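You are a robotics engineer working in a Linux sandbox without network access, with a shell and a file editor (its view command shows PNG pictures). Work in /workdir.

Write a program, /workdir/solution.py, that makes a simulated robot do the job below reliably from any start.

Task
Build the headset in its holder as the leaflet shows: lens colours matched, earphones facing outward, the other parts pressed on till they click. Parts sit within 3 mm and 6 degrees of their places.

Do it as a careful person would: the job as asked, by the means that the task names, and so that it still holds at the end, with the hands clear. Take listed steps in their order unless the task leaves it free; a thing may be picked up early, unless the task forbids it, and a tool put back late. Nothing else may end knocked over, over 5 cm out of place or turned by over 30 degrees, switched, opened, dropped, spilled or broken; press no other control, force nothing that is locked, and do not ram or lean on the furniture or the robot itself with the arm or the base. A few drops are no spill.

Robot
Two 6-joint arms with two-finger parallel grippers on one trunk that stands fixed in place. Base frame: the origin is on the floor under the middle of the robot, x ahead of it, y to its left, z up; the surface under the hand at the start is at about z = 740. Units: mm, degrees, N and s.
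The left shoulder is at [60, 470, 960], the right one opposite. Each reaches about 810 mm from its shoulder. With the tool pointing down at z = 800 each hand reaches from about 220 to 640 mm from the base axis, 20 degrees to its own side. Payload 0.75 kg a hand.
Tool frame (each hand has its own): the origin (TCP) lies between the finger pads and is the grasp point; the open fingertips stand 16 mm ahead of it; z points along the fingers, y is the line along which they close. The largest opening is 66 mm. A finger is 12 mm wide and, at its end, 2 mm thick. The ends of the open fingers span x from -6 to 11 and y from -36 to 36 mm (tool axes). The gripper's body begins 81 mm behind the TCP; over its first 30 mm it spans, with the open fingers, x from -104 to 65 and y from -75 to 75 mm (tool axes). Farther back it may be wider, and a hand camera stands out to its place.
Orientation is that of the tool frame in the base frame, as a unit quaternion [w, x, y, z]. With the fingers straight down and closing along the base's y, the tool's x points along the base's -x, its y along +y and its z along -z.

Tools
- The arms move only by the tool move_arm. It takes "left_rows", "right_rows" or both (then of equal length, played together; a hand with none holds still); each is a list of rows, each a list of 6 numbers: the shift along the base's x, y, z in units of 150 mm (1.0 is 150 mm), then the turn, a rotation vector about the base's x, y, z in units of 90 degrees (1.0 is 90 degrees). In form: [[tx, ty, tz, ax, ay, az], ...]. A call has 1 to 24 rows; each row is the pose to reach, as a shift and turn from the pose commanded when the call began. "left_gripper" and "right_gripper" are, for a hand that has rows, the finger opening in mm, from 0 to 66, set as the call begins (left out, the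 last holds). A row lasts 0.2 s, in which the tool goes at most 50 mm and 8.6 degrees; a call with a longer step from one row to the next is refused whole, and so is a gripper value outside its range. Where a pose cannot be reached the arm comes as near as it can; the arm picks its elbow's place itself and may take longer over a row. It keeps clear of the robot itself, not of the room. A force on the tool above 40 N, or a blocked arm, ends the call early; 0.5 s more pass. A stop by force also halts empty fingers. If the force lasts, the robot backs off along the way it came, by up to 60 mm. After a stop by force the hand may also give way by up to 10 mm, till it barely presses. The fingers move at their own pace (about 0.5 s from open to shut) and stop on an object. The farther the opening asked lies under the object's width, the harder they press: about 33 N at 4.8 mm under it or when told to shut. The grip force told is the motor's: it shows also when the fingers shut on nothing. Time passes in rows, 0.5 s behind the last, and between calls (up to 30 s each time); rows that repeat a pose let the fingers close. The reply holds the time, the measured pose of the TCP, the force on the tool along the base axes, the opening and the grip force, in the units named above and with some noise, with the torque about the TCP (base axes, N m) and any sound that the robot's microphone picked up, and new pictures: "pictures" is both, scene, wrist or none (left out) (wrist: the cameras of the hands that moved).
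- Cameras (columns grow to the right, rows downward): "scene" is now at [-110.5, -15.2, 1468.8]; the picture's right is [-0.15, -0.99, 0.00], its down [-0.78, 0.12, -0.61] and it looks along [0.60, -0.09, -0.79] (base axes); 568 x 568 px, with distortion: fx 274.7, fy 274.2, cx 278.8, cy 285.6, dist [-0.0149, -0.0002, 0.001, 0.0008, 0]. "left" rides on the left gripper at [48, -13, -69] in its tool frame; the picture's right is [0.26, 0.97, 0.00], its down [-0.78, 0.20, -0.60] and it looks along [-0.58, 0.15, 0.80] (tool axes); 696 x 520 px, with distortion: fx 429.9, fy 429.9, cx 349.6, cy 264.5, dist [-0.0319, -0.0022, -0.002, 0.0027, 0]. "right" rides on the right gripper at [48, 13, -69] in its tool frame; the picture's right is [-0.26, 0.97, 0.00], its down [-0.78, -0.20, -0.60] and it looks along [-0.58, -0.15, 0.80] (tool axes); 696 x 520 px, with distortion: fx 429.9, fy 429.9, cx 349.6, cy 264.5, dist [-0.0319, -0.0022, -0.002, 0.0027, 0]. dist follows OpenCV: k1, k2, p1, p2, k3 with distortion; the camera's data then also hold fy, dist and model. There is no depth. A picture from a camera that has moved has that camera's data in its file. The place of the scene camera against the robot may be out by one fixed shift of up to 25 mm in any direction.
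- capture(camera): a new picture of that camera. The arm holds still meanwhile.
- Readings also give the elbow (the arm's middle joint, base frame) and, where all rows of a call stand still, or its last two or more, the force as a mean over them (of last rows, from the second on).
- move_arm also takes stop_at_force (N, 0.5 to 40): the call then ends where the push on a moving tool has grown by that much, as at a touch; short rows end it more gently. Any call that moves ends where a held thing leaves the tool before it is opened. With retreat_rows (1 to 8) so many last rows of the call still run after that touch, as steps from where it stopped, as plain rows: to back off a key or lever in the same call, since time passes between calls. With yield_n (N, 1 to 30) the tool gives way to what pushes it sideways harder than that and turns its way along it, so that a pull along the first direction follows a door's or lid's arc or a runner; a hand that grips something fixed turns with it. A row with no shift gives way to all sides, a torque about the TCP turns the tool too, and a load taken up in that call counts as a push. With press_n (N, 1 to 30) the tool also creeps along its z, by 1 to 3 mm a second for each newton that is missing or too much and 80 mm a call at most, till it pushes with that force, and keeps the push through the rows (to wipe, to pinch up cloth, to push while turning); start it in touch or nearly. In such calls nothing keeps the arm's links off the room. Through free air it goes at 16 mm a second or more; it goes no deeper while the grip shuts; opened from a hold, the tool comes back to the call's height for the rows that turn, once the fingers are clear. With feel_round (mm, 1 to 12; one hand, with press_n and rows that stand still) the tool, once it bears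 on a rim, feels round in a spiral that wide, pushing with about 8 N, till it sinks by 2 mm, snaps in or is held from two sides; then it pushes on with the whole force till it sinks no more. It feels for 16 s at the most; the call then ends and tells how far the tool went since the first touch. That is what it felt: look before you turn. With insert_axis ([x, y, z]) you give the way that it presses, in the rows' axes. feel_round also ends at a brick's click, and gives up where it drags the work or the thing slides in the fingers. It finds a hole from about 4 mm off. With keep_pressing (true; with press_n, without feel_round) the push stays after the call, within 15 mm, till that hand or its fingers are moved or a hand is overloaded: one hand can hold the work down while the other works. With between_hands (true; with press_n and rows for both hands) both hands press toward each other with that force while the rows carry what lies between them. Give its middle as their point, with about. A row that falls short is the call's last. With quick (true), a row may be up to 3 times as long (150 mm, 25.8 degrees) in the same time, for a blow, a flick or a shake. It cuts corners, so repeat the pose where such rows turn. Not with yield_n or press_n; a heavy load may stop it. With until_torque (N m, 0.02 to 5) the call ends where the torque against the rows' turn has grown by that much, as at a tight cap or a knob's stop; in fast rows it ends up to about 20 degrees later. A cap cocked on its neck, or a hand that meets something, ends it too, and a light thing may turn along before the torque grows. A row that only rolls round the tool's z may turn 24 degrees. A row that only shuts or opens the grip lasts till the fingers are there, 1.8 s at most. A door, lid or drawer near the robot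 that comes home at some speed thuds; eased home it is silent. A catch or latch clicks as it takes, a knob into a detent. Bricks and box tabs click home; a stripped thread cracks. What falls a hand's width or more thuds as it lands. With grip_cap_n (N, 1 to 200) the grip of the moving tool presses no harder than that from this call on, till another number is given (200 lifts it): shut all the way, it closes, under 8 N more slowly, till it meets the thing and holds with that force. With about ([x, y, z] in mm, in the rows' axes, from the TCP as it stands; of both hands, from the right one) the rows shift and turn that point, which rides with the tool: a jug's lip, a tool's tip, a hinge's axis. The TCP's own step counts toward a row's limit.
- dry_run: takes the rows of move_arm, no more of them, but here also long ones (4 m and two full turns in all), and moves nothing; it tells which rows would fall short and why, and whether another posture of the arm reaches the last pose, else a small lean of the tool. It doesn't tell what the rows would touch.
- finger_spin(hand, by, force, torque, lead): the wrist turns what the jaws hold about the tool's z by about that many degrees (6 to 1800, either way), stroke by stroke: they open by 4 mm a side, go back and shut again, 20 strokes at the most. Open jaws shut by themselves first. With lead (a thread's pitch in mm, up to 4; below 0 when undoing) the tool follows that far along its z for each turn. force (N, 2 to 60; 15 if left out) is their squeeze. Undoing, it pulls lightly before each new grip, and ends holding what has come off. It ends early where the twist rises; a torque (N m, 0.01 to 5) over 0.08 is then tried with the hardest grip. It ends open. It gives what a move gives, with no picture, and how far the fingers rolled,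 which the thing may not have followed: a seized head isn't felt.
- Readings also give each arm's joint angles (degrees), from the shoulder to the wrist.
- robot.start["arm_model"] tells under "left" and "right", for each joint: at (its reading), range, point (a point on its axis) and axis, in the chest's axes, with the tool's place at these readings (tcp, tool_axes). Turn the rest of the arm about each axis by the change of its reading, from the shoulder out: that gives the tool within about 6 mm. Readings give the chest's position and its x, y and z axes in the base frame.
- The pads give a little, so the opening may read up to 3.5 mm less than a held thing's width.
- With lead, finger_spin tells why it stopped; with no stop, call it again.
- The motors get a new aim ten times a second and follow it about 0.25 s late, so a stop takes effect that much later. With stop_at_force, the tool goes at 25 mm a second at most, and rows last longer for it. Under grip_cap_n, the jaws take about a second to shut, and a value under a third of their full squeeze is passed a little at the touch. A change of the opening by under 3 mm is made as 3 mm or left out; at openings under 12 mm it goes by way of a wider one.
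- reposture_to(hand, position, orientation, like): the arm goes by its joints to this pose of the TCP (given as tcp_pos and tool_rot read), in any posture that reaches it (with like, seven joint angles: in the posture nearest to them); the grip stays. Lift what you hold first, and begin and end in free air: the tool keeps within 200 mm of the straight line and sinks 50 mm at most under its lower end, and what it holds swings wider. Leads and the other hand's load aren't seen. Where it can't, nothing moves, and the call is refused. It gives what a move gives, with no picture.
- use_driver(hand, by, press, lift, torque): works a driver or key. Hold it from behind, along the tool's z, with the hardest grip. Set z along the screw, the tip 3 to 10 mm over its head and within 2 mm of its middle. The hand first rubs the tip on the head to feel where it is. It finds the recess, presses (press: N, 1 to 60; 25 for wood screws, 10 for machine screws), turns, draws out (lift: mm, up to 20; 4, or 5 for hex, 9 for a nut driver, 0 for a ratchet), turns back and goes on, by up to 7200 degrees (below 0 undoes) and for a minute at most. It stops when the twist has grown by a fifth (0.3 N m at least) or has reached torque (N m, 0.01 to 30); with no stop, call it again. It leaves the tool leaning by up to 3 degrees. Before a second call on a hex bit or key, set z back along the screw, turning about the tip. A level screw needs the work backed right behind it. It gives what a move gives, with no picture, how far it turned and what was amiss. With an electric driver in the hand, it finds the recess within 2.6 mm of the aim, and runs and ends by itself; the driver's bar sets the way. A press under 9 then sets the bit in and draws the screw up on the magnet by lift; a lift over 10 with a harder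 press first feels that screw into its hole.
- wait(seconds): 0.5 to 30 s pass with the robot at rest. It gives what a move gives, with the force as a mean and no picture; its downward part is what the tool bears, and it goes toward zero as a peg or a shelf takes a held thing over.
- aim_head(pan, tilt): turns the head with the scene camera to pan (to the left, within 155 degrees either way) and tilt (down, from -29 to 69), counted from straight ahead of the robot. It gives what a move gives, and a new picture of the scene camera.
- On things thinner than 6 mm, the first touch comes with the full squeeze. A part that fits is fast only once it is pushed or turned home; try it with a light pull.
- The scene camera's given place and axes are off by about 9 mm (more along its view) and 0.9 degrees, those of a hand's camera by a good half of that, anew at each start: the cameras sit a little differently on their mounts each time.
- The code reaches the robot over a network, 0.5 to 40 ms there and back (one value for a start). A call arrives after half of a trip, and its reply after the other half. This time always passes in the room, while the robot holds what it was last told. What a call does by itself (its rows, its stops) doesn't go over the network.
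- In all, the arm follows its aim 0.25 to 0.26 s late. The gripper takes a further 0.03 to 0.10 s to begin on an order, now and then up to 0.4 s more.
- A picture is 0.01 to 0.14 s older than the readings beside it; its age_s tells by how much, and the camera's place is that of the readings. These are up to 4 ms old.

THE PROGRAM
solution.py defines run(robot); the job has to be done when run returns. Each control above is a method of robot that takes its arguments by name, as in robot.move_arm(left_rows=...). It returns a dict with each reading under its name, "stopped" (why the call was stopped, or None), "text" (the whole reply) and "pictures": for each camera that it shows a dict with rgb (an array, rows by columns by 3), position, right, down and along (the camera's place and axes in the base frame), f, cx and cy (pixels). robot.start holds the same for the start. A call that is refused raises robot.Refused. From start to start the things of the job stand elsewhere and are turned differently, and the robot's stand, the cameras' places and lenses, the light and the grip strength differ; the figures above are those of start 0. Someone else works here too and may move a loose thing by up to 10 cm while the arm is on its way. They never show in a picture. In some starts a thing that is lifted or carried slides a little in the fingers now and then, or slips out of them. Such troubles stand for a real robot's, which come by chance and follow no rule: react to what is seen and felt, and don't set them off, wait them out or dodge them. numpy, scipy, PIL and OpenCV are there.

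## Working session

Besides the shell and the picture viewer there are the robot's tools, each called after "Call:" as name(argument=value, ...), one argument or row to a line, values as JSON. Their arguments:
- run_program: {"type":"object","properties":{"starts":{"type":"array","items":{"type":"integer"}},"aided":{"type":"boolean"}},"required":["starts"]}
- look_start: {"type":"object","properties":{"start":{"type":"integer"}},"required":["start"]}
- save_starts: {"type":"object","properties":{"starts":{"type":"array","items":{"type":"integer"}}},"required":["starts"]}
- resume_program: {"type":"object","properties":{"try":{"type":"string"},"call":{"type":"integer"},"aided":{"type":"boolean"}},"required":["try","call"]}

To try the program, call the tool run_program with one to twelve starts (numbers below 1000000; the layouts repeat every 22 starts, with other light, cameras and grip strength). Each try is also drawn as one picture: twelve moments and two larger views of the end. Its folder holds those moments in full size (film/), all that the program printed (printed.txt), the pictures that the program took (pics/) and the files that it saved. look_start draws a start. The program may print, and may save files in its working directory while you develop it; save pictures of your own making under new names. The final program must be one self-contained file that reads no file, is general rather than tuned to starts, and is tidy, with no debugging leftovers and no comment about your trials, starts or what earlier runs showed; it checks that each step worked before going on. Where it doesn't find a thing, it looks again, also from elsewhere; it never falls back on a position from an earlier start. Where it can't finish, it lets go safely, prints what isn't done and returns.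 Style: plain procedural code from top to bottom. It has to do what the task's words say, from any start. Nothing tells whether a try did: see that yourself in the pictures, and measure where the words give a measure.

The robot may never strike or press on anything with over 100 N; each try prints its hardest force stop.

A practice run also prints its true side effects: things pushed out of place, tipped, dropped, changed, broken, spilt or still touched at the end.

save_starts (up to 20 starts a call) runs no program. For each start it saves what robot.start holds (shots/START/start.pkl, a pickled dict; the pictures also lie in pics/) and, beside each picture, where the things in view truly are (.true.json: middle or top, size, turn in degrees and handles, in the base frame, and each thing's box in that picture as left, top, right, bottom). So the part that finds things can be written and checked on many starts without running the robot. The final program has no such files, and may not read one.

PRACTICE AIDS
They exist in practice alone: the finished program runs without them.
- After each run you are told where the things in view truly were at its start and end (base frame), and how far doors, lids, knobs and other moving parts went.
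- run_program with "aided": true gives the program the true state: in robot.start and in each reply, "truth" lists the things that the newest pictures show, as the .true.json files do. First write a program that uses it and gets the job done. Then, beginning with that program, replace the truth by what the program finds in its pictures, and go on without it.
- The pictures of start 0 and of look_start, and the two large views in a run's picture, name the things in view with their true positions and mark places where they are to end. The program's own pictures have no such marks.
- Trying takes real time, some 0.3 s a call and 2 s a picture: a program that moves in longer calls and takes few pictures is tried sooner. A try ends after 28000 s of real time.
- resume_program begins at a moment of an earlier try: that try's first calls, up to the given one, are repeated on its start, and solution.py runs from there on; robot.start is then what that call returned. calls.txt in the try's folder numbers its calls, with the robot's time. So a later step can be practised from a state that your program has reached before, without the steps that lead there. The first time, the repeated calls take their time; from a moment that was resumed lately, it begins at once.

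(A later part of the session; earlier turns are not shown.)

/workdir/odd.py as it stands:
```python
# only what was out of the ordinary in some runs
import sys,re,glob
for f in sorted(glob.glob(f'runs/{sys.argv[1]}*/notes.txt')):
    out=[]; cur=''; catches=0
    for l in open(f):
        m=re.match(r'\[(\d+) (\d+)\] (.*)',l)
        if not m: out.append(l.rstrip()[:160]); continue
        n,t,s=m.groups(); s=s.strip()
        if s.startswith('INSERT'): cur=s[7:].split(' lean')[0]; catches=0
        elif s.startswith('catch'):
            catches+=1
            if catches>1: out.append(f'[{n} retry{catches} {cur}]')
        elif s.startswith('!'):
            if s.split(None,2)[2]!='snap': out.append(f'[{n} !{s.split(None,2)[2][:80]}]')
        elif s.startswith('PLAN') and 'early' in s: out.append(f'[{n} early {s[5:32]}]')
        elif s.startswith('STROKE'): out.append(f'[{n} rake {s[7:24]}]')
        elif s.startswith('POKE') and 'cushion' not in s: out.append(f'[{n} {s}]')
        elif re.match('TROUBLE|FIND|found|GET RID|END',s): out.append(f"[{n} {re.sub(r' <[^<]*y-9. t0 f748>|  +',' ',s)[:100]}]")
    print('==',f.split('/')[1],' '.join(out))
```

Call:
run_program(
  starts=[176,177,179,180,182,188,189,190,191,194,195,196],
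)

```text
start 176: the program ran to its end; ended at 808 s after 505 calls; force stops 0; side effects: none; picture: runs/034_start176/film.png
truly, at the start (base frame, mm): earphone middle [572.0, -159.0, 758.0], turned 63.0 degrees; earphone middle [314.0, -343.0, 758.0], turned 162.0 degrees; nose guard middle [361.0, -223.0, 747.0], turned 111.0 degrees; blue lens barrel middle [518.0, 152.0, 753.0], turned 31.0 degrees; orange lens barrel middle [330.0, -45.0, 753.0], turned 179.0 degrees; blue lens ring middle [381.0, 231.0, 745.0], turned -108.0 degrees; orange lens ring middle [238.0, -53.0, 745.0], turned -36.0 degrees; face cushion middle [372.0, 78.0, 759.0], turned -161.0 degrees; strap arm middle [367.0, -293.0, 808.0], turned 0.0 degrees; strap arm middle [427.0, -293.0, 808.0], turned 0.0 degrees; head band middle [545.0, -463.0, 761.0], turned -12.0 degrees; strap dial middle [523.0, -277.0, 747.0], turned -167.0 degrees; headset body middle [447.0, -115.0, 777.0], turned -90.0 degrees
truly, at the end (base frame, mm): earphone middle [446.0, -209.0, 856.0], turned -90.0 degrees; earphone middle [446.0, -23.0, 856.0], turned 91.0 degrees; nose guard middle [412.0, -116.0, 800.0], turned 91.0 degrees; blue lens barrel middle [449.0, -84.0, 801.0], turned 60.0 degrees; orange lens barrel middle [449.0, -148.0, 801.0], turned -179.0 degrees; blue lens ring middle [449.0, -84.0, 814.0], turned -3.0 degrees; orange lens ring middle [449.0, -148.0, 814.0], turned -36.0 degrees; face cushion middle [446.0, -116.0, 807.0], turned -90.0 degrees; strap arm middle [446.0, -29.0, 852.0], turned 91.0 degrees; strap arm middle [446.0, -203.0, 852.0], turned 90.0 degrees; head band middle [446.0, -116.0, 943.0], turned 90.0 degrees; strap dial middle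 [446.0, -116.0, 985.0], turned 134.0 degrees; short divider middle [507.0, -680.0, 766.0], turned -90.0 degrees; short divider middle [547.0, -680.0, 766.0], turned -90.0 degrees; long divider middle [587.0, -680.0, 766.0], turned -90.0 degrees

start 177: the program ran to its end; ended at 884 s after 540 calls; force stops 0; side effects: none; picture: runs/034_start177/film.png
truly, at the start (base frame, mm): earphone middle [364.0, -168.0, 758.0], turned 169.0 degrees; earphone middle [342.0, 148.0, 758.0], turned 103.0 degrees; nose guard middle [649.0, 144.0, 747.0], turned 149.0 degrees; blue lens barrel middle [368.0, 400.0, 753.0], turned -13.0 degrees; orange lens barrel middle [349.0, 210.0, 753.0], turned 101.0 degrees; blue lens ring middle [698.0, 312.0, 745.0], turned 62.0 degrees; orange lens ring middle [414.0, 70.0, 745.0], turned -116.0 degrees; face cushion middle [505.0, 315.0, 759.0], turned 23.0 degrees; strap arm middle [467.0, -93.0, 808.0], turned 0.0 degrees; strap arm middle [527.0, -93.0, 808.0], turned 0.0 degrees; head band middle [608.0, -265.0, 761.0], turned -107.0 degrees; strap dial middle [380.0, -73.0, 747.0], turned 125.0 degrees; headset body middle [547.0, 85.0, 777.0], turned -90.0 degrees
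truly, at the end (base frame, mm): earphone middle [546.0, -8.0, 856.0], turned -90.0 degrees; earphone middle [547.0, 177.0, 856.0], turned 90.0 degrees; nose guard middle [512.0, 85.0, 800.0], turned -90.0 degrees; blue lens barrel middle [549.0, 117.0, 801.0], turned -118.0 degrees; orange lens barrel middle [549.0, 53.0, 801.0], turned -18.0 degrees; blue lens ring middle [549.0, 117.0, 814.0], turned 63.0 degrees; orange lens ring middle [549.0, 53.0, 814.0], turned -160.0 degrees; face cushion middle [546.0, 85.0, 807.0], turned -90.0 degrees; strap arm middle [547.0, 172.0, 852.0], turned 90.0 degrees; strap arm middle [546.0, -2.0, 852.0], turned -90.0 degrees; head band middle [546.0, 85.0, 943.0], turned 90.0 degrees; strap dial middle [546.0, 85.0, 985.0], turned 139.0 degrees; short divider middle [607.0, -480.0, 766.0], turned -90.0 degrees; short divider middle [647.0, -480.0, 766.0], turned -90.0 degrees

start 179: the program ran to its end; ended at 913 s after 540 calls; force stops 0; side effects: none; picture: runs/034_start179/film.png
truly, at the start (base frame, mm): earphone middle [616.0, -142.0, 758.0], turned -154.0 degrees; earphone middle [323.0, -118.0, 758.0], turned 77.0 degrees; nose guard middle [632.0, -208.0, 747.0], turned -161.0 degrees; blue lens barrel middle [309.0, 89.0, 753.0], turned 43.0 degrees; orange lens barrel middle [533.0, 84.0, 753.0], turned 12.0 degrees; blue lens ring middle [615.0, -41.0, 745.0], turned 24.0 degrees; orange lens ring middle [331.0, -295.0, 745.0], turned 78.0 degrees; face cushion middle [510.0, 209.0, 759.0], turned 160.0 degrees; strap arm middle [417.0, -243.0, 808.0], turned 0.0 degrees; strap arm middle [477.0, -243.0, 808.0], turned 0.0 degrees; head band middle [631.0, -355.0, 761.0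], turned 44.0 degrees; strap dial middle [362.0, -188.0, 747.0], turned 95.0 degrees; headset body middle [497.0, -65.0, 777.0], turned -90.0 degrees; short divider middle [557.0, -630.0, 766.0], turned -90.0 degrees; short divider middle [597.0, -630.0, 766.0], turned -90.0 degrees; long divider middle [637.0, -630.0, 766.0], turned -90.0 degrees
truly, at the end (base frame, mm): earphone middle [496.0, 27.0, 856.0], turned 90.0 degrees; earphone middle [497.0, -158.0, 856.0], turned -90.0 degrees; nose guard middle [463.0, -66.0, 800.0], turned -90.0 degrees; blue lens barrel middle [500.0, -34.0, 801.0], turned 14.0 degrees; orange lens barrel middle [500.0, -98.0, 801.0], turned -33.0 degrees; blue lens ring middle [500.0, -34.0, 814.0], turned -30.0 degrees; orange lens ring middle [500.0, -98.0, 814.0], turned -145.0 degrees; face cushion middle [497.0, -66.0, 807.0], turned -90.0 degrees; strap arm middle [496.0, 21.0, 852.0], turned -90.0 degrees; strap arm middle [497.0, -153.0, 852.0], turned -90.0 degrees; head band middle [497.0, -66.0, 943.0], turned 90.0 degrees; strap dial middle [497.0, -66.0, 985.0], turned 172.0 degrees; short divider middle [557.0, -630.0, 766.0], turned -90.0 degrees; short divider middle [597.0, -630.0, 766.0], turned -90.0 degrees

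start 180: the program ran to its end; ended at 935 s after 588 calls; force stops 0; side effects: none; picture: runs/034_start180/film.png
truly, at the start (base frame, mm): earphone middle [459.0, -203.0, 758.0], turned -137.0 degrees; earphone middle [479.0, 60.0, 758.0], turned 92.0 degrees; nose guard middle [575.0, -241.0, 747.0], turned 4.0 degrees; blue lens barrel middle [500.0, 329.0, 753.0], turned 164.0 degrees; orange lens barrel middle [406.0, 184.0, 753.0], turned 154.0 degrees; blue lens ring middle [396.0, -156.0, 745.0], turned 179.0 degrees; orange lens ring middle [398.0, 107.0, 745.0], turned -27.0 degrees; face cushion middle [624.0, 271.0, 759.0], turned -114.0 degrees; strap arm middle [517.0, -143.0, 808.0], turned 0.0 degrees; strap arm middle [577.0, -143.0, 808.0], turned 0.0 degrees; head band middle [740.0, -205.0, 761.0], turned 124.0 degrees; strap dial middle [622.0, -100.0, 747.0], turned 129.0 degrees; headset body middle [597.0, 35.0, 777.0], turned -90.0 degrees
truly, at the end (base frame, mm): earphone middle [596.0, 128.0, 856.0], turned 89.0 degrees; earphone middle [596.0, -57.0, 856.0], turned -91.0 degrees; nose guard middle [562.0, 36.0, 800.0], turned 90.0 degrees; blue lens barrel middle [599.0, 68.0, 801.0], turned -121.0 degrees; orange lens barrel middle [599.0, 4.0, 801.0], turned 79.0 degrees; blue lens ring middle [599.0, 68.0, 814.0], turned -119.0 degrees; orange lens ring middle [599.0, 4.0, 814.0], turned -114.0 degrees; face cushion middle [596.0, 36.0, 807.0], turned -90.0 degrees; strap arm middle [596.0, 123.0, 852.0], turned -90.0 degrees; strap arm middle [596.0, -51.0, 852.0], turned -91.0 degrees; head band middle [596.0, 36.0, 943.0], turned 90.0 degrees; strap dial middle [596.0, 36.0, 985.0], turned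 128.0 degrees; short divider middle [657.0, -530.0, 766.0], turned -90.0 degrees
Not done: the strap dial seems to sit askew.

start 182: the program ran to its end; ended at 723 s after 462 calls; force stops 0; side effects: none; picture: runs/034_start182/film.png
truly, at the start (base frame, mm): earphone middle [396.0, -14.0, 758.0], turned 17.0 degrees; earphone middle [378.0, -83.0, 758.0], turned -7.0 degrees; nose guard middle [438.0, 194.0, 747.0], turned -6.0 degrees; blue lens barrel middle [435.0, 361.0, 753.0], turned 45.0 degrees; orange lens barrel middle [352.0, 289.0, 753.0], turned -88.0 degrees; blue lens ring middle [413.0, 83.0, 745.0], turned -162.0 degrees; orange lens ring middle [374.0, 201.0, 745.0], turned 158.0 degrees; face cushion middle [570.0, 281.0, 759.0], turned -60.0 degrees; strap arm middle [467.0, -143.0, 808.0], turned 0.0 degrees; strap arm middle [527.0, -143.0, 808.0], turned 0.0 degrees; head band middle [577.0, -282.0, 761.0], turned 37.0 degrees; strap dial middle [628.0, -113.0, 747.0], turned -55.0 degrees; headset body middle [547.0, 35.0, 777.0], turned -90.0 degrees
truly, at the end (base frame, mm): earphone middle [546.0, 127.0, 856.0], turned 91.0 degrees; earphone middle [546.0, -59.0, 856.0], turned -90.0 degrees; nose guard middle [512.0, 34.0, 800.0], turned -90.0 degrees; blue lens barrel middle [549.0, 66.0, 801.0], turned 90.0 degrees; orange lens barrel middle [549.0, 2.0, 801.0], turned 75.0 degrees; blue lens ring middle [549.0, 66.0, 814.0], turned 135.0 degrees; orange lens ring middle [549.0, 2.0, 814.0], turned -45.0 degrees; face cushion middle [546.0, 34.0, 807.0], turned -90.0 degrees; strap arm middle [546.0, 121.0, 852.0], turned 91.0 degrees; strap arm middle [546.0, -53.0, 852.0], turned -90.0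 degrees; head band middle [546.0, 34.0, 943.0], turned 90.0 degrees; strap dial middle [546.0, 34.0, 985.0], turned -68.0 degrees; short divider middle [607.0, -530.0, 766.0], turned -90.0 degrees; short divider middle [647.0, -530.0, 766.0], turned -90.0 degrees

start 188: the program ran to its end; ended at 962 s after 609 calls; force stops 0; side effects: none; picture: runs/034_start188/film.png
truly, at the start (base frame, mm): earphone middle [404.0, -26.0, 758.0], turned -2.0 degrees; earphone middle [513.0, -208.0, 758.0], turned -96.0 degrees; nose guard middle [381.0, 68.0, 747.0], turned 97.0 degrees; blue lens barrel middle [633.0, 270.0, 753.0], turned 58.0 degrees; orange lens barrel middle [401.0, 290.0, 753.0], turned -148.0 degrees; blue lens ring middle [360.0, 147.0, 745.0], turned -83.0 degrees; orange lens ring middle [429.0, 150.0, 745.0], turned -95.0 degrees; face cushion middle [517.0, 242.0, 759.0], turned 90.0 degrees; strap arm middle [467.0, -143.0, 808.0], turned 0.0 degrees; strap arm middle [527.0, -143.0, 808.0], turned 0.0 degrees; head band middle [639.0, -310.0, 761.0], turned -98.0 degrees; strap dial middle [674.0, 140.0, 747.0], turned 112.0 degrees; headset body middle [547.0, 35.0, 777.0], turned -90.0 degrees
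truly, at the end (base frame, mm): earphone middle [546.0, -57.0, 856.0], turned -90.0 degrees; earphone middle [546.0, 128.0, 856.0], turned 89.0 degrees; nose guard middle [512.0, 35.0, 800.0], turned -91.0 degrees; blue lens barrel middle [549.0, 67.0, 801.0], turned -3.0 degrees; orange lens barrel middle [549.0, 3.0, 801.0], turned -119.0 degrees; blue lens ring middle [549.0, 67.0, 814.0], turned -42.0 degrees; orange lens ring middle [549.0, 3.0, 814.0], turned -156.0 degrees; face cushion middle [546.0, 35.0, 807.0], turned -90.0 degrees; strap arm middle [547.0, 122.0, 852.0], turned -91.0 degrees; strap arm middle [546.0, -52.0, 852.0], turned -90.0 degrees; head band middle [546.0, 35.0, 943.0], turned 90.0 degrees; strap dial middle [546.0, 35.0, 985.0], turned 97.0 degrees; short divider middle [607.0, -530.0, 766.0], turned -90.0 degrees; short divider middle [647.0, -530.0, 766.0], turned -90.0 degrees
Not done: the strap dial seems to sit askew.

start 189: the program ran to its end; ended at 889 s after 540 calls; force stops 0; side effects: none; picture: runs/034_start189/film.png
truly, at the start (base frame, mm): earphone middle [321.0, -53.0, 758.0], turned 103.0 degrees; earphone middle [575.0, -210.0, 758.0], turned -119.0 degrees; nose guard middle [330.0, -159.0, 747.0], turned 105.0 degrees; blue lens barrel middle [437.0, 99.0, 753.0], turned 157.0 degrees; orange lens barrel middle [435.0, 210.0, 753.0], turned 14.0 degrees; blue lens ring middle [395.0, -150.0, 745.0], turned 97.0 degrees; orange lens ring middle [331.0, 51.0, 745.0], turned -74.0 degrees; face cushion middle [586.0, 179.0, 759.0], turned -87.0 degrees; strap arm middle [417.0, -243.0, 808.0], turned 0.0 degrees; strap arm middle [477.0, -243.0, 808.0], turned 0.0 degrees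; head band middle [597.0, -348.0, 761.0], turned -124.0 degrees; strap dial middle [294.0, -235.0, 747.0], turned -25.0 degrees; headset body middle [497.0, -65.0, 777.0], turned -90.0 degrees
truly, at the end (base frame, mm): earphone middle [496.0, -159.0, 856.0], turned -90.0 degrees; earphone middle [496.0, 27.0, 856.0], turned 91.0 degrees; nose guard middle [462.0, -66.0, 800.0], turned 91.0 degrees; blue lens barrel middle [499.0, -34.0, 801.0], turned -157.0 degrees; orange lens barrel middle [499.0, -98.0, 801.0], turned 74.0 degrees; blue lens ring middle [499.0, -34.0, 814.0], turned 174.0 degrees; orange lens ring middle [499.0, -98.0, 814.0], turned -148.0 degrees; face cushion middle [496.0, -66.0, 807.0], turned -90.0 degrees; strap arm middle [496.0, 21.0, 852.0], turned 91.0 degrees; strap arm middle [496.0, -153.0, 852.0], turned -90.0 degrees; head band middle [496.0, -66.0, 943.0], turned 90.0 degrees; strap dial middle [496.0, -66.0, 985.0], turned -128.0 degrees; short divider middle [557.0, -630.0, 766.0], turned -90.0 degrees; short divider middle [597.0, -630.0, 766.0], turned -90.0 degrees

start 190: the program ran to its end; ended at 824 s after 534 calls; force stops 0; side effects: none; picture: runs/034_start190/film.png
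truly, at the start (base frame, mm): earphone middle [451.0, -122.0, 758.0], turned 26.0 degrees; earphone middle [672.0, -155.0, 758.0], turned -164.0 degrees; nose guard middle [536.0, 151.0, 747.0], turned 6.0 degrees; blue lens barrel middle [352.0, 137.0, 753.0], turned -22.0 degrees; orange lens barrel middle [644.0, 142.0, 753.0], turned 146.0 degrees; blue lens ring middle [437.0, -34.0, 745.0], turned 6.0 degrees; orange lens ring middle [365.0, 31.0, 745.0], turned -166.0 degrees; face cushion middle [411.0, 276.0, 759.0], turned 155.0 degrees; strap arm middle [467.0, -193.0, 808.0], turned 0.0 degrees; strap arm middle [527.0, -193.0, 808.0], turned 0.0 degrees; head band middle [505.0, -392.0, 761.0], turned -165.0 degrees; strap dial middle [569.0, 206.0, 747.0], turned 75.0 degrees; headset body middle [547.0, -15.0, 777.0], turned -90.0 degrees
truly, at the end (base frame, mm): earphone middle [546.0, 78.0, 856.0], turned 90.0 degrees; earphone middle [546.0, -108.0, 856.0], turned -90.0 degrees; nose guard middle [512.0, -15.0, 800.0], turned 90.0 degrees; blue lens barrel middle [549.0, 17.0, 802.0], turned 97.0 degrees; orange lens barrel middle [549.0, -47.0, 801.0], turned 146.0 degrees; blue lens ring middle [549.0, 18.0, 814.0], turned -21.0 degrees; orange lens ring middle [549.0, -47.0, 814.0], turned 135.0 degrees; face cushion middle [546.0, -15.0, 807.0], turned -90.0 degrees; strap arm middle [546.0, 72.0, 852.0], turned -90.0 degrees; strap arm middle [546.0, -102.0, 852.0], turned -90.0 degrees; head band middle [546.0, -15.0, 943.0], turned 90.0 degrees; strap dial middle [546.0, -15.0, 985.0], turned 1.0 degrees; short divider middle [607.0, -580.0, 766.0], turned -90.0 degrees; short divider middle [647.0, -580.0, 766.0], turned -90.0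 degrees

start 191: the program ran to its end; ended at 1074 s after 645 calls; force stops 1, the hardest at 40 N; side effects: none; picture: runs/034_start191/film.png
truly, at the start (base frame, mm): earphone middle [373.0, -278.0, 758.0], turned 0.0 degrees; earphone middle [435.0, -28.0, 758.0], turned -175.0 degrees; nose guard middle [410.0, -192.0, 747.0], turned -66.0 degrees; blue lens barrel middle [364.0, 45.0, 753.0], turned -145.0 degrees; orange lens barrel middle [435.0, 218.0, 753.0], turned 72.0 degrees; blue lens ring middle [393.0, -116.0, 745.0], turned 29.0 degrees; orange lens ring middle [445.0, 51.0, 745.0], turned 130.0 degrees; face cushion middle [612.0, 212.0, 759.0], turned 123.0 degrees; strap arm middle [467.0, -193.0, 808.0], turned 0.0 degrees; strap arm middle [527.0, -193.0, 808.0], turned 0.0 degrees; head band middle [626.0, -270.0, 761.0], turned 78.0 degrees; strap dial middle [659.0, -86.0, 747.0], turned -75.0 degrees; headset body middle [547.0, -15.0, 777.0], turned -90.0 degrees
truly, at the end (base frame, mm): earphone middle [546.0, -108.0, 856.0], turned -90.0 degrees; earphone middle [546.0, 77.0, 856.0], turned 90.0 degrees; nose guard middle [512.0, -16.0, 800.0], turned -90.0 degrees; blue lens barrel middle [549.0, 16.0, 801.0], turned 126.0 degrees; orange lens barrel middle [549.0, -48.0, 801.0], turned -63.0 degrees; blue lens ring middle [549.0, 16.0, 814.0], turned 14.0 degrees; orange lens ring middle [549.0, -48.0, 814.0], turned 117.0 degrees; face cushion middle [546.0, -16.0, 807.0], turned -90.0 degrees; strap arm middle [546.0, 71.0, 852.0], turned -90.0 degrees; strap arm middle [546.0, -103.0, 852.0], turned -90.0 degrees; head band middle [546.0, -16.0, 943.0], turned 90.0 degrees; strap dial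 middle [546.0, -16.0, 985.0], turned -111.0 degrees; short divider middle [607.0, -580.0, 766.0], turned -90.0 degrees; short divider middle [647.0, -580.0, 766.0], turned -90.0 degrees

start 194: the program ran to its end; ended at 868 s after 527 calls; force stops 0; side effects: none; picture: runs/034_start194/film.png
truly, at the start (base frame, mm): earphone middle [348.0, -22.0, 758.0], turned 124.0 degrees; earphone middle [307.0, 147.0, 758.0], turned -99.0 degrees; nose guard middle [625.0, 72.0, 747.0], turned 126.0 degrees; blue lens barrel middle [333.0, 394.0, 753.0], turned -177.0 degrees; orange lens barrel middle [577.0, 283.0, 753.0], turned -22.0 degrees; blue lens ring middle [320.0, 305.0, 745.0], turned -135.0 degrees; orange lens ring middle [297.0, -128.0, 745.0], turned 77.0 degrees; face cushion middle [451.0, 293.0, 759.0], turned 119.0 degrees; strap arm middle [417.0, -93.0, 808.0], turned 0.0 degrees; strap arm middle [477.0, -93.0, 808.0], turned 0.0 degrees; head band middle [572.0, -237.0, 761.0], turned 67.0 degrees; strap dial middle [432.0, -269.0, 747.0], turned -138.0 degrees; headset body middle [497.0, 85.0, 777.0], turned -90.0 degrees
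truly, at the end (base frame, mm): earphone middle [496.0, -8.0, 856.0], turned -90.0 degrees; earphone middle [496.0, 177.0, 856.0], turned 90.0 degrees; nose guard middle [462.0, 84.0, 800.0], turned 91.0 degrees; blue lens barrel middle [499.0, 116.0, 801.0], turned 10.0 degrees; orange lens barrel middle [499.0, 52.0, 801.0], turned 9.0 degrees; blue lens ring middle [499.0, 116.0, 814.0], turned 75.0 degrees; orange lens ring middle [499.0, 52.0, 814.0], turned 107.0 degrees; face cushion middle [496.0, 84.0, 807.0], turned -90.0 degrees; strap arm middle [496.0, 171.0, 852.0], turned 90.0 degrees; strap arm middle [496.0, -3.0, 852.0], turned -90.0 degrees; head band middle [496.0, 84.0, 943.0], turned 90.0 degrees; strap dial middle [496.0, 84.0, 985.0], turned 178.0 degrees; short divider middle [557.0, -480.0, 766.0], turned -90.0 degrees; short divider middle [597.0, -480.0, 766.0], turned -90.0 degrees; long divider middle [637.0, -480.0, 766.0], turned -90.0 degrees

start 195: the program ran to its end; ended at 896 s after 527 calls; force stops 0; side effects: none; picture: runs/034_start195/film.png
truly, at the start (base frame, mm): earphone middle [359.0, -139.0, 758.0], turned -105.0 degrees; earphone middle [298.0, 126.0, 758.0], turned 131.0 degrees; nose guard middle [527.0, -219.0, 747.0], turned -6.0 degrees; blue lens barrel middle [455.0, 297.0, 753.0], turned 30.0 degrees; orange lens barrel middle [362.0, 219.0, 753.0], turned 101.0 degrees; blue lens ring middle [607.0, -2.0, 745.0], turned -111.0 degrees; orange lens ring middle [338.0, 32.0, 745.0], turned -135.0 degrees; face cushion middle [496.0, 176.0, 759.0], turned 3.0 degrees; strap arm middle [417.0, -193.0, 808.0], turned 0.0 degrees; strap arm middle [477.0, -193.0, 808.0],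 turned 0.0 degrees; head band middle [556.0, -333.0, 761.0], turned 176.0 degrees; strap dial middle [613.0, -112.0, 747.0], turned -103.0 degrees; headset body middle [497.0, -15.0, 777.0], turned -90.0 degrees
truly, at the end (base frame, mm): earphone middle [496.0, -108.0, 856.0], turned -90.0 degrees; earphone middle [496.0, 77.0, 856.0], turned 91.0 degrees; nose guard middle [462.0, -16.0, 800.0], turned -90.0 degrees; blue lens barrel middle [499.0, 16.0, 801.0], turned 161.0 degrees; orange lens barrel middle [499.0, -48.0, 801.0], turned 145.0 degrees; blue lens ring middle [499.0, 16.0, 814.0], turned -134.0 degrees; orange lens ring middle [499.0, -48.0, 814.0], turned -134.0 degrees; face cushion middle [496.0, -16.0, 807.0], turned -90.0 degrees; strap arm middle [496.0, 71.0, 852.0], turned 91.0 degrees; strap arm middle [496.0, -103.0, 852.0], turned -90.0 degrees; head band middle [496.0, -16.0, 943.0], turned 90.0 degrees; strap dial middle [496.0, -16.0, 985.0], turned -162.0 degrees; short divider middle [557.0, -580.0, 766.0], turned -90.0 degrees; short divider middle [597.0, -580.0, 766.0], turned -90.0 degrees; long divider middle [637.0, -580.0, 766.0], turned -90.0 degrees

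start 196: the program ran to its end; ended at 946 s after 572 calls; force stops 0; side effects: none; picture: runs/034_start196/film.png
truly, at the start (base frame, mm): earphone middle [410.0, 125.0, 758.0], turned -117.0 degrees; earphone middle [473.0, 124.0, 758.0], turned 22.0 degrees; nose guard middle [358.0, -32.0, 747.0], turned -165.0 degrees; blue lens barrel middle [308.0, 281.0, 753.0], turned 120.0 degrees; orange lens barrel middle [641.0, 135.0, 753.0], turned 105.0 degrees; blue lens ring middle [345.0, 209.0, 745.0], turned 179.0 degrees; orange lens ring middle [333.0, 50.0, 745.0], turned 103.0 degrees; face cushion middle [495.0, 257.0, 759.0], turned 100.0 degrees; strap arm middle [467.0, -193.0, 808.0], turned 0.0 degrees; strap arm middle [527.0, -193.0, 808.0], turned 0.0 degrees; head band middle [682.0, -281.0, 761.0], turned -73.0 degrees; strap dial middle [452.0, -324.0, 747.0], turned 161.0 degrees; headset body middle [547.0, -15.0, 777.0], turned -90.0 degrees
truly, at the end (base frame, mm): earphone middle [547.0, -108.0, 856.0], turned -90.0 degrees; earphone middle [546.0, 77.0, 856.0], turned 90.0 degrees; nose guard middle [513.0, -16.0, 800.0], turned 91.0 degrees; blue lens barrel middle [549.0, 16.0, 801.0], turned -59.0 degrees; orange lens barrel middle [550.0, -48.0, 801.0], turned 106.0 degrees; blue lens ring middle [549.0, 16.0, 814.0], turned -119.0 degrees; orange lens ring middle [550.0, -48.0, 814.0], turned 119.0 degrees; face cushion middle [547.0, -16.0, 807.0], turned -90.0 degrees; strap arm middle [546.0, 71.0, 852.0], turned -90.0 degrees; strap arm middle [547.0, -103.0, 852.0], turned -90.0 degrees; head band middle [546.0, -16.0, 943.0], turned 90.0 degrees; strap dial middle [546.0, -16.0, 985.0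], turned 71.0 degrees; short divider middle [607.0, -580.0, 766.0], turned -90.0 degrees; short divider middle [647.0, -580.0, 766.0], turned -90.0 degrees
```

```bash
cd /workdir; python3 odd.py 034 2>&1 | cut -c1-220 | head -70; for s in 180 188; do echo == $s; grep -n "OVER\|END" runs/034_start$s/notes.txt | cut -c1-400; grep "obs" runs/034_start$s/notes.txt | tail -6 | cut -c1-420; done; grep -h "OVER" runs/03[24]_*/notes.txt | sed 's/.*headband/headband/'
```

```text
== 034_start176 [39 FIND left earphone [ 310. -344. 758.]] [43 found [ 310. -343. 758.] tilt 0] [43 early right earphone 3.0 right 18] [61 early strap dial 3.05 right 780 N] [505 END {'clicks': 10, 'pops': 0}]
== 034_start177 [41 FIND head band [ 610. -271. 760.]] [45 found [ 610. -271. 760.] tilt 82] [45 rake nose guard (np.fl] [83 FIND nose guard [653. 212. 747.]] [88 found [648. 212. 747.] tilt 90] [540 END {'clicks': 10, '
== 034_start179 [37 rake blue lens ring (n] [72 FIND blue lens ring [ 659. -106. 745.]] [77 found [ 659. -106. 745.] tilt 0] [77 early left earphone 5.55 right 17] [540 END {'clicks': 10, 'pops': 0}]
== 034_start180 [47 FIND blue lens barrel unknown] [70 found [496. 332. 753.] tilt 0] [588 END {'clicks': 10, 'pops': 0}]
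== 034_start182 [39 early strap dial inf left 0 body ] [462 END {'clicks': 10, 'pops': 0}]
== 034_start188 [45 FIND orange lens barrel [405. 290. 753.]] [49 found [405. 289. 753.] tilt 0] [49 FIND head band [ 644. -311. 760.]] [54 found [ 643. -312. 760.] tilt 82] [54 early strap dial 11.1 left 1446 N] [146 FI
== 034_start189 [47 FIND orange lens barrel unknown] [86 found [433. 208. 753.] tilt 0] [86 early left earphone 5.09 right 13] [540 END {'clicks': 10, 'pops': 0}]
== 034_start190 [41 FIND head band [ 500. -391. 761.]] [45 found [ 500. -389. 761.] tilt 82] [45 early right earphone 6.21 right 1] [534 END {'clicks': 10, 'pops': 0}]
== 034_start191 [39 FIND head band [ 627. -271. 760.]] [43 found [ 627. -272. 760.] tilt 82] [43 early strap dial inf left 0 body ] [43 rake strap dial (np.fl] [80 FIND strap dial [ 671. -149. 746.]] [85 found [ 671. -14
== 034_start194 [41 FIND head band [ 571. -242. 760.]] [45 found [ 571. -242. 760.] tilt 82] [45 rake nose guard (np.fl] [83 FIND nose guard [632. 103. 747.]] [88 found [631. 105. 747.] tilt 89] [527 END {'clicks': 10, '
== 034_start195 [47 FIND nose guard unknown] [55 found [ 526. -217. 747.] tilt 90] [55 rake blue lens ring (n] [94 FIND blue lens ring [647. -72. 745.]] [99 found [636. -76. 745.] tilt 0] [99 early strap dial 7.35 right 
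== 034_start196 [39 FIND head band [ 693. -276. 761.]] [43 found [ 692. -277. 760.] tilt 82] [43 FIND strap dial [ 463. -321. 747.]] [47 found [ 463. -321. 747.] tilt 0] [47 rake head band (np.flo] [83 FIND head band [ 6
== 180
459:[587 931] OVER noseguard:1.0/1.0 bluelensb:0.9/1.1 orangelen:6.3/3.6 bluelensr:1.0/0.6 orangelen:0.9/0.6 facecushi:0.8/0.2 leftstrap:0.7/0.8 rightstra:3.7/2.5 leftearph:1.6/1.5 rightearp:1.2/1.9 headband:0.5/0.5 strapdial:6.4/2.8
460:[588 935] END {'clicks': 10, 'pops': 0}
[573 908] obs left camera {'head band': 0.52, 'strap dial': 0.57}
[576 911] obs left camera {'head band': 0.61, 'strap dial': 0.63}
[579 915] obs left camera {'face cushion': 0.63, 'head band': 0.5, 'body': 0.71, 'holder': 0.83, 'blue lens ring': 0.8, 'orange lens ri': 0.83, 'left earphone': 0.77, 'right earphone': 0.76, 'right strap ar': 0.82, 'nose guard': 0.75, 'orange lens ba': 0.47, 'blue lens barr': 0.47, 'left strap arm': 0.4}
[581 919] obs left camera {'face cushion': 0.55, 'body': 0.6, 'head band': 0.62, 'holder': 0.8, 'blue lens ring': 0.83, 'orange lens ri': 0.77, 'right earphone': 0.73, 'orange lens ba': 0.44, 'strap dial': 0.51, 'nose guard': 0.7, 'right strap ar': 0.79, 'blue lens barr': 0.51, 'left earphone': 0.7, 'left strap arm': 0.21}
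[585 928] obs right camera {'face cushion': 0.6, 'head band': 0.58, 'body': 0.73, 'holder': 0.84, 'blue lens ring': 0.83, 'orange lens ri': 0.79, 'right earphone': 0.82, 'left earphone': 0.81, 'nose guard': 0.76, 'blue lens barr': 0.72, 'left strap arm': 0.8, 'right strap ar': 0.74, 'orange lens ba': 0.4}
[587 931] obs right camera {'face cushion': 0.56, 'body': 0.69, 'head band': 0.66, 'holder': 0.8, 'blue lens ring': 0.79, 'orange lens ri': 0.82, 'left earphone': 0.75, 'nose guard': 0.72, 'blue lens barr': 0.75, 'left strap arm': 0.82, 'right earphone': 0.83, 'right strap ar': 0.57, 'orange lens ba': 0.37, 'strap dial': 0.41}
== 188
481:[608 958] OVER noseguard:1.4/5.0 bluelensb:2.0/1.5 orangelen:4.9/0.9 bluelensr:0.8/0.7 orangelen:0.6/0.9 facecushi:0.3/0.3 leftstrap:0.4/1.8 rightstra:0.4/0.7 leftearph:0.6/1.7 rightearp:1.1/1.7 headband:0.6/0.4 strapdial:7.1/4.0
482:[609 962] END {'clicks': 10, 'pops': 0}
[594 937] obs left camera {'head band': 0.65, 'holder': 0.8, 'strap dial': 0.83}
[597 939] obs left camera {'head band': 0.69, 'face cushion': 0.71, 'holder': 0.83, 'body': 0.79, 'strap dial': 0.83, 'nose guard': 0.58}
[600 944] obs left camera {'face cushion': 0.6, 'head band': 0.58, 'body': 0.75, 'orange lens ri': 0.81, 'holder': 0.86, 'blue lens ring': 0.83, 'left earphone': 0.84, 'nose guard': 0.62, 'right earphone': 0.71, 'right strap ar': 0.69, 'orange lens ba': 0.47, 'left strap arm': 0.77, 'blue lens barr': 0.71}
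[602 947] obs left camera {'head band': 0.61, 'face cushion': 0.64, 'body': 0.71, 'holder': 0.83, 'orange lens ri': 0.82, 'blue lens ring': 0.82, 'right earphone': 0.72, 'left earphone': 0.81, 'nose guard': 0.61, 'strap dial': 0.5, 'blue lens barr': 0.72, 'orange lens ba': 0.46, 'left strap arm': 0.85, 'right strap ar': 0.84}
[606 956] obs right camera {'face cushion': 0.65, 'head band': 0.51, 'body': 0.71, 'holder': 0.83, 'orange lens ri': 0.79, 'blue lens ring': 0.83, 'right earphone': 0.84, 'left earphone': 0.8, 'blue lens barr': 0.68, 'nose guard': 0.7, 'left strap arm': 0.83, 'orange lens ba': 0.48, 'right strap ar': 0.52}
[608 958] obs right camera {'face cushion': 0.58, 'body': 0.64, 'head band': 0.61, 'holder': 0.82, 'orange lens ri': 0.82, 'blue lens ring': 0.84, 'left earphone': 0.79, 'nose guard': 0.72, 'blue lens barr': 0.73, 'orange lens ba': 0.42, 'left strap arm': 0.84, 'right earphone': 0.77, 'strap dial': 0.49, 'right strap ar': 0.37}
headband:0.3/0.3 strapdial:0.4/1.4
headband:0.3/0.4 strapdial:1.2/2.5
headband:0.3/0.3 strapdial:1.6/0.6
headband:0.3/0.4 strapdial:0.6/0.2
headband:0.4/0.5 strapdial:1.0/0.8
headband:0.4/0.5 strapdial:0.5/0.4
headband:0.3/0.2 strapdial:0.5/1.2
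headband:0.5/0.4 strapdial:0.7/0.5
headband:0.6/0.1 strapdial:0.7/0.6
headband:0.2/0.7 strapdial:0.5/0.6
headband:0.6/0.3 strapdial:0.7/0.4
headband:0.4/0.2 strapdial:0.5/0.3
headband:0.7/0.4 strapdial:0.8/0.7
headband:0.6/0.2 strapdial:0.9/0.8
headband:0.3/0.2 strapdial:0.5/1.1
headband:0.5/0.5 strapdial:6.4/2.8
headband:0.4/0.4 strapdial:0.6/0.7
headband:0.6/0.4 strapdial:7.1/4.0
headband:0.2/0.5 strapdial:0.6/1.1
headband:0.4/0.5 strapdial:0.8/0.5
headband:0.5/0.4 strapdial:0.8/0.6
headband:0.6/0.2 strapdial:1.0/0.8
headband:0.2/0.7 strapdial:0.7/0.5
headband:0.5/0.3 strapdial:0.5/1.2
```

```bash
cd /workdir; grep -v "obs " runs/034_start190/notes.txt | awk '/MARK build blue lens barrel/,/MARK build face/' | cut -c1-200 | head -70; grep END runs/034_*/notes.txt
```

```text
[132 200] MARK build blue lens barrel
[132 200] PLAN blue lens barrel 2.72 left 592 body [ 3. 32. 48.] 
[132 200] TAKE blue lens barrel left 592 lean 29
[146 217]  grip 0.79 40.3 [343. 141. 788.]  
[146 217] INSERT blue lens barrel left lean 29 [ 39.  53.  57.  17.  40. 150.]
[148 223]  grip 0.7 40.3 [-4.   0.5 30.3  1.2  0.7 -0.6]  
[148 223]  catch [-0.7  0.7]
[153 229]   bear l 6 [-4.  2.  3.] [ 1.1 -1.2  4.8 -3.5 -4.1 -0.4]  
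[154 231]   bear l 6 [ 8. -7. -1.] [-0.3  0.7  4.8 -3.6 -4.  -0. ]  
[155 233]   bear l 8 [-0. -0.  2.] [-0.7  1.   3.6  0.1 -0.1  0.2]  
[156 233]  grip 0.68 40.3 [-0.2  0.9  3.9  0.1  0.2  0.2]  
[157 235]   bear l 7 [-5.  4.  6.] [ 1.1  0.2  3.5  0.3 -0.3  0.1]  
[158 237]   bear l 12 [-2.  1.  8.] [ 0.5  0.7  2.9  0.3 -0.2 -0.3]  
[159 239]   bear l 18 [ 5. -4. 13.] [ 0.8  0.5  1.9  0.3 -0.2 -0.2]  
[160 241]   bear l 24 [ 4. -4. 16.] [ 0.6  0.4  1.1  0.4 -0.2 -0.2]  
[161 243]   ! move_arm snap 
[161 243]   bear l 29 [ 3. -5. 20.] [ 0.7  0.7 -0.2  0.4 -0.5 -0.3]  
[162 245]   bear l 6 [ 2. -2.  7.] [ 0.7  0.5  0.2  0.2 -0.5 -0.5]  
[163 245]  grip 0.69 40.3 [ 0.2  0.7  0.4  0.6 -0.5 -0.5]  
[165 248]  let go [-1.6  3.2 -4.9  1.2 -0.3 -0.6]  
[166 248] MARK build orange lens barrel
[166 248] PLAN orange lens barrel 4.41 left 281 body [  3. -32.  48.] 
[166 248] TAKE orange lens barrel left 281 lean 37
[177 258]  grip 0.76 40.3 [635. 147. 786.]  
[177 258] INSERT orange lens barrel left lean 38 [ 44.  59.  48.  19.  34. 152.]
[179 263]  grip 0.71 40.3 [-1.4 -2.7 31.1  0.1  0.3 -0.2]  
[179 263]  catch [-0.7  0.7]
[184 269]   bear l 6 [0. 1. 8.] [ 1.6 -0.3  4.2 -3.5 -4.  -0.4]  
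[185 271]   bear l 6 [ 8. -9. -0.] [-0.8  1.1  4.5 -3.6 -3.9 -0.2]  
[186 273]   bear l 8 [-1.  0.  2.] [-1.   1.2  3.9  0.5 -0.1 -0.1]  
[187 273]  grip 0.72 40.3 [-0.4  0.3  4.6  0.8 -0.1 -0.4]  
[188 276]   bear l 7 [-0. -0.  3.] [-0.3  0.3  4.3  0.3 -0.3 -0.3]  
[189 278]   bear l 12 [ 8. -8.  7.] [-0.   0.3  3.5  0.2 -0.4 -0.4]  
[190 280]   bear l 18 [ 5. -5.  9.] [-0.1  0.5  2.9  0.5 -0.4 -0.2]  
[191 282]   bear l 24 [ 10. -11.  13.] [-0.1  0.3  1.7  0.5 -0.4 -0.3]  
[192 284]   ! move_arm snap 
[192 284]   bear l 29 [ 16. -17.  18.] [ 0.2  0.2 -0.5  0.4 -0.1 -0.2]  
[193 285]   bear l 6 [ 1. -1.  8.] [ 1.  -0.2 -0.4  0.4 -0.1 -0.3]  
[194 285]  grip 0.7 40.3 [-0.   0.4  0.2  0.9  0.3 -0.3]  
[196 289]  let go [-0.6  1.9 -3.9  1.2  0.3 -0.3]  
[197 289] MARK build blue lens ring
[197 289] PLAN blue lens ring 3.48 left 1624 body [ 3. 32. 68.] 
[197 289] TAKE blue lens ring left 1624 lean 29
[208 307]  grip 0.72 44.6 [430. -29. 778.]  
[208 307] INSERT blue lens ring left lean 30 [ 39.  52.  58.  17.  40. 150.]
[208 307] WAY left 4 [12. 12.] 12.0 0 86
[212 319]  grip 0.76 44.6 [ 0.9 -2.9 30.3  0.8 -0.1 -0.5]  
[212 319]  catch [ 0.7 -0.7]
[216 324]   bear l 6 [ 1. -1.  4.] [-1.6  2.   4.5 -4.3 -4.9 -0.2]  
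[217 326]   bear l 6 [-7.  5.  4.] [-1.1  1.8  4.2 -3.7 -4.4  0.2]  
[218 328]   bear l 8 [-6.  6.  3.] [-0.8  0.8  2.2  0.1  0.1  0.1]  
[219 328]  grip 0.74 44.6 [-0.5  0.7  2.5 -1.4 -1.7  0.3]  
[220 331]   bear l 7 [ 3. -4.  4.] [-0.4  0.9  2.   0.  -0.3 -0. ]  
[221 332]   bear l 12 [10. -9.  5.] [-0.4  0.9  2.   0.  -0.6 -0.1]  
[222 334]   bear l 18 [ 9. -8. 11.] [-0.3  0.7  1.6  0.4 -0.4 -0.2]  
[223 336]   bear l 24 [ 11. -12.  16.] [-0.1  0.9  1.   0.3 -0.5 -0.2]  
[224 338]   bear l 29 [ 15. -14.  18.] [-0.2  1.1  0.6  0.4 -0.7 -0.4]  
[225 340]   ! move_arm snap 
[225 340]   bear l 34 [ 12. -13.  21.] [-0.5  1.7 -1.4  0.7 -0.7 -0.5]  
[226 342]   bear l 6 [ 3. -2.  5.] [-0.7  1.9 -0.9  0.7 -1.  -0.5]  
[227 342]  grip 0.81 44.3 [-0.2  0.8  0.6 -0.5 -1.5 -0.4]  
[229 346]  let go [-0.1 -0.2  1.3 -0.7 -1.6 -0.5]  
[230 346] MARK build orange lens ring
[230 346] PLAN orange lens ring 3.22 right 1328 body [  3. -32.  68.] 
[230 346] TAKE orange lens ring right 1328 lean 30
[241 362]  grip 0.67 44.6 [357.  36. 782.]  
[241 362] INSERT orange lens ring right lean 29 [42. 48. 64.  1. 36. -6.]
[243 366]  grip 0.7 44.6 [-0.4 -1.7 30.4 -0.1  0.4 -0.2]  
[243 366]  catch [0.7 0.7]
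[247 371]   bear r 6 [-1. -2.  6.] [-2.  -2.3  4.7  4.1 -4.5 -0.2]  
runs/034_start176/notes.txt:[505 808] END {'clicks': 10, 'pops': 0}
runs/034_start177/notes.txt:[540 884] END {'clicks': 10, 'pops': 0}
runs/034_start179/notes.txt:[540 913] END {'clicks': 10, 'pops': 0}
runs/034_start180/notes.txt:[588 935] END {'clicks': 10, 'pops': 0}
runs/034_start182/notes.txt:[462 722] END {'clicks': 10, 'pops': 0}
runs/034_start188/notes.txt:[609 962] END {'clicks': 10, 'pops': 0}
runs/034_start189/notes.txt:[540 889] END {'clicks': 10, 'pops': 0}
runs/034_start190/notes.txt:[534 824] END {'clicks': 10, 'pops': 0}
runs/034_start191/notes.txt:[645 1074] END {'clicks': 10, 'pops': 0}
runs/034_start194/notes.txt:[527 868] END {'clicks': 10, 'pops': 0}
runs/034_start195/notes.txt:[527 896] END {'clicks': 10, 'pops': 0}
runs/034_start196/notes.txt:[572 946] END {'clicks': 10, 'pops': 0}
```

```bash
cd /workdir; python3 odd.py 034 2>&1 | grep "188\|191\|196\|195" | cut -c1-1100; ls runs/034_start188/pics | tail -12; python3 - <<'EOF'
from PIL import Image
import glob
ims=[]
for s in (180,188):
    f=sorted(glob.glob(f'/workdir/runs/034_start{s}/pics/*.png'))[-5:]
    print(f); ims.append([Image.open(x).resize((348,260)) for x in f])
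W=Image.new('RGB',(348*5,520))
for i,r in enumerate(ims):
    for k,m in enumerate(r): W.paste(m,(348*k,260*i))
W.save('/workdir/v/last_looks.png')
EOF
```

```text
== 034_start188 [45 FIND orange lens barrel [405. 290. 753.]] [49 found [405. 289. 753.] tilt 0] [49 FIND head band [ 644. -311. 760.]] [54 found [ 643. -312. 760.] tilt 82] [54 early strap dial 11.1 left 1446 N] [146 FIND strap dial [440. 59. 747.]] [151 found [456. 95. 747.] tilt 0] [290 FIND face cushion [381. 150. 758.]] [295 found [380. 151. 758.] tilt 0] [339 FIND strap dial [456. 95. 746.]] [345 found [456. 89. 746.] tilt 0] [609 END {'clicks': 10, 'pops': 0}]
== 034_start191 [39 FIND head band [ 627. -271. 760.]] [43 found [ 627. -272. 760.] tilt 82] [43 early strap dial inf left 0 body ] [43 rake strap dial (np.fl] [80 FIND strap dial [ 671. -149. 746.]] [85 found [ 671. -149. 747.] tilt 0] [85 early strap dial 10.52 right 2104] [156 retry2 nose guard right] [225 !stopped in row 10 (left hand): the force on the tool passed its limit at 40 N (t] [225 TROUBLE the left arm stopped: stopped in row 10 (left hand): the force on the tool passed its limit ] [228 GET RID orange lens barrel] [235 FIND orange lens barrel [440. 180. 753.]] [240 found [440. 180. 753.] tilt 0] [529 retry2 left earphone left] [645 END {'clicks': 10, 'pops': 0}]
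== 034_start195 [47 FIND nose guard unknown] [55 found [ 526. -217. 747.] tilt 90] [55 rake blue lens ring (n] [94 FIND blue lens ring [647. -72. 745.]] [99 found [636. -76. 745.] tilt 0] [99 early strap dial 7.35 right 2120 ] [527 END {'clicks': 10, 'pops': 0}]
== 034_start196 [39 FIND head band [ 693. -276. 761.]] [43 found [ 692. -277. 760.] tilt 82] [43 FIND strap dial [ 463. -321. 747.]] [47 found [ 463. -321. 747.] tilt 0] [47 rake head band (np.flo] [83 FIND head band [ 630. -303. 761.]] [88 found [ 631. -302. 761.] tilt 82] [289 TROUBLE the face cushion isn't where it was] [293 FIND face cushion [348. 29. 759.]] [299 found [387. 38. 759.] tilt 0] [513 POKE head band] [572 END {'clicks': 10, 'pops': 0}]
646_left.json
646_left.png
649_left.json
649_left.png
653_left.json
653_left.png
655_left.json
655_left.png
659_right.json
659_right.png
661_right.json
661_right.png
['/workdir/runs/034_start180/pics/627_left.png', '/workdir/runs/034_start180/pics/631_left.png', '/workdir/runs/034_start180/pics/633_left.png', '/workdir/runs/034_start180/pics/637_right.png', '/workdir/runs/034_start180/pics/639_right.png']
['/workdir/runs/034_start188/pics/649_left.png', '/workdir/runs/034_start188/pics/653_left.png', '/workdir/runs/034_start188/pics/655_left.png', '/workdir/runs/034_start188/pics/659_right.png', '/workdir/runs/034_start188/pics/661_right.png']
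```

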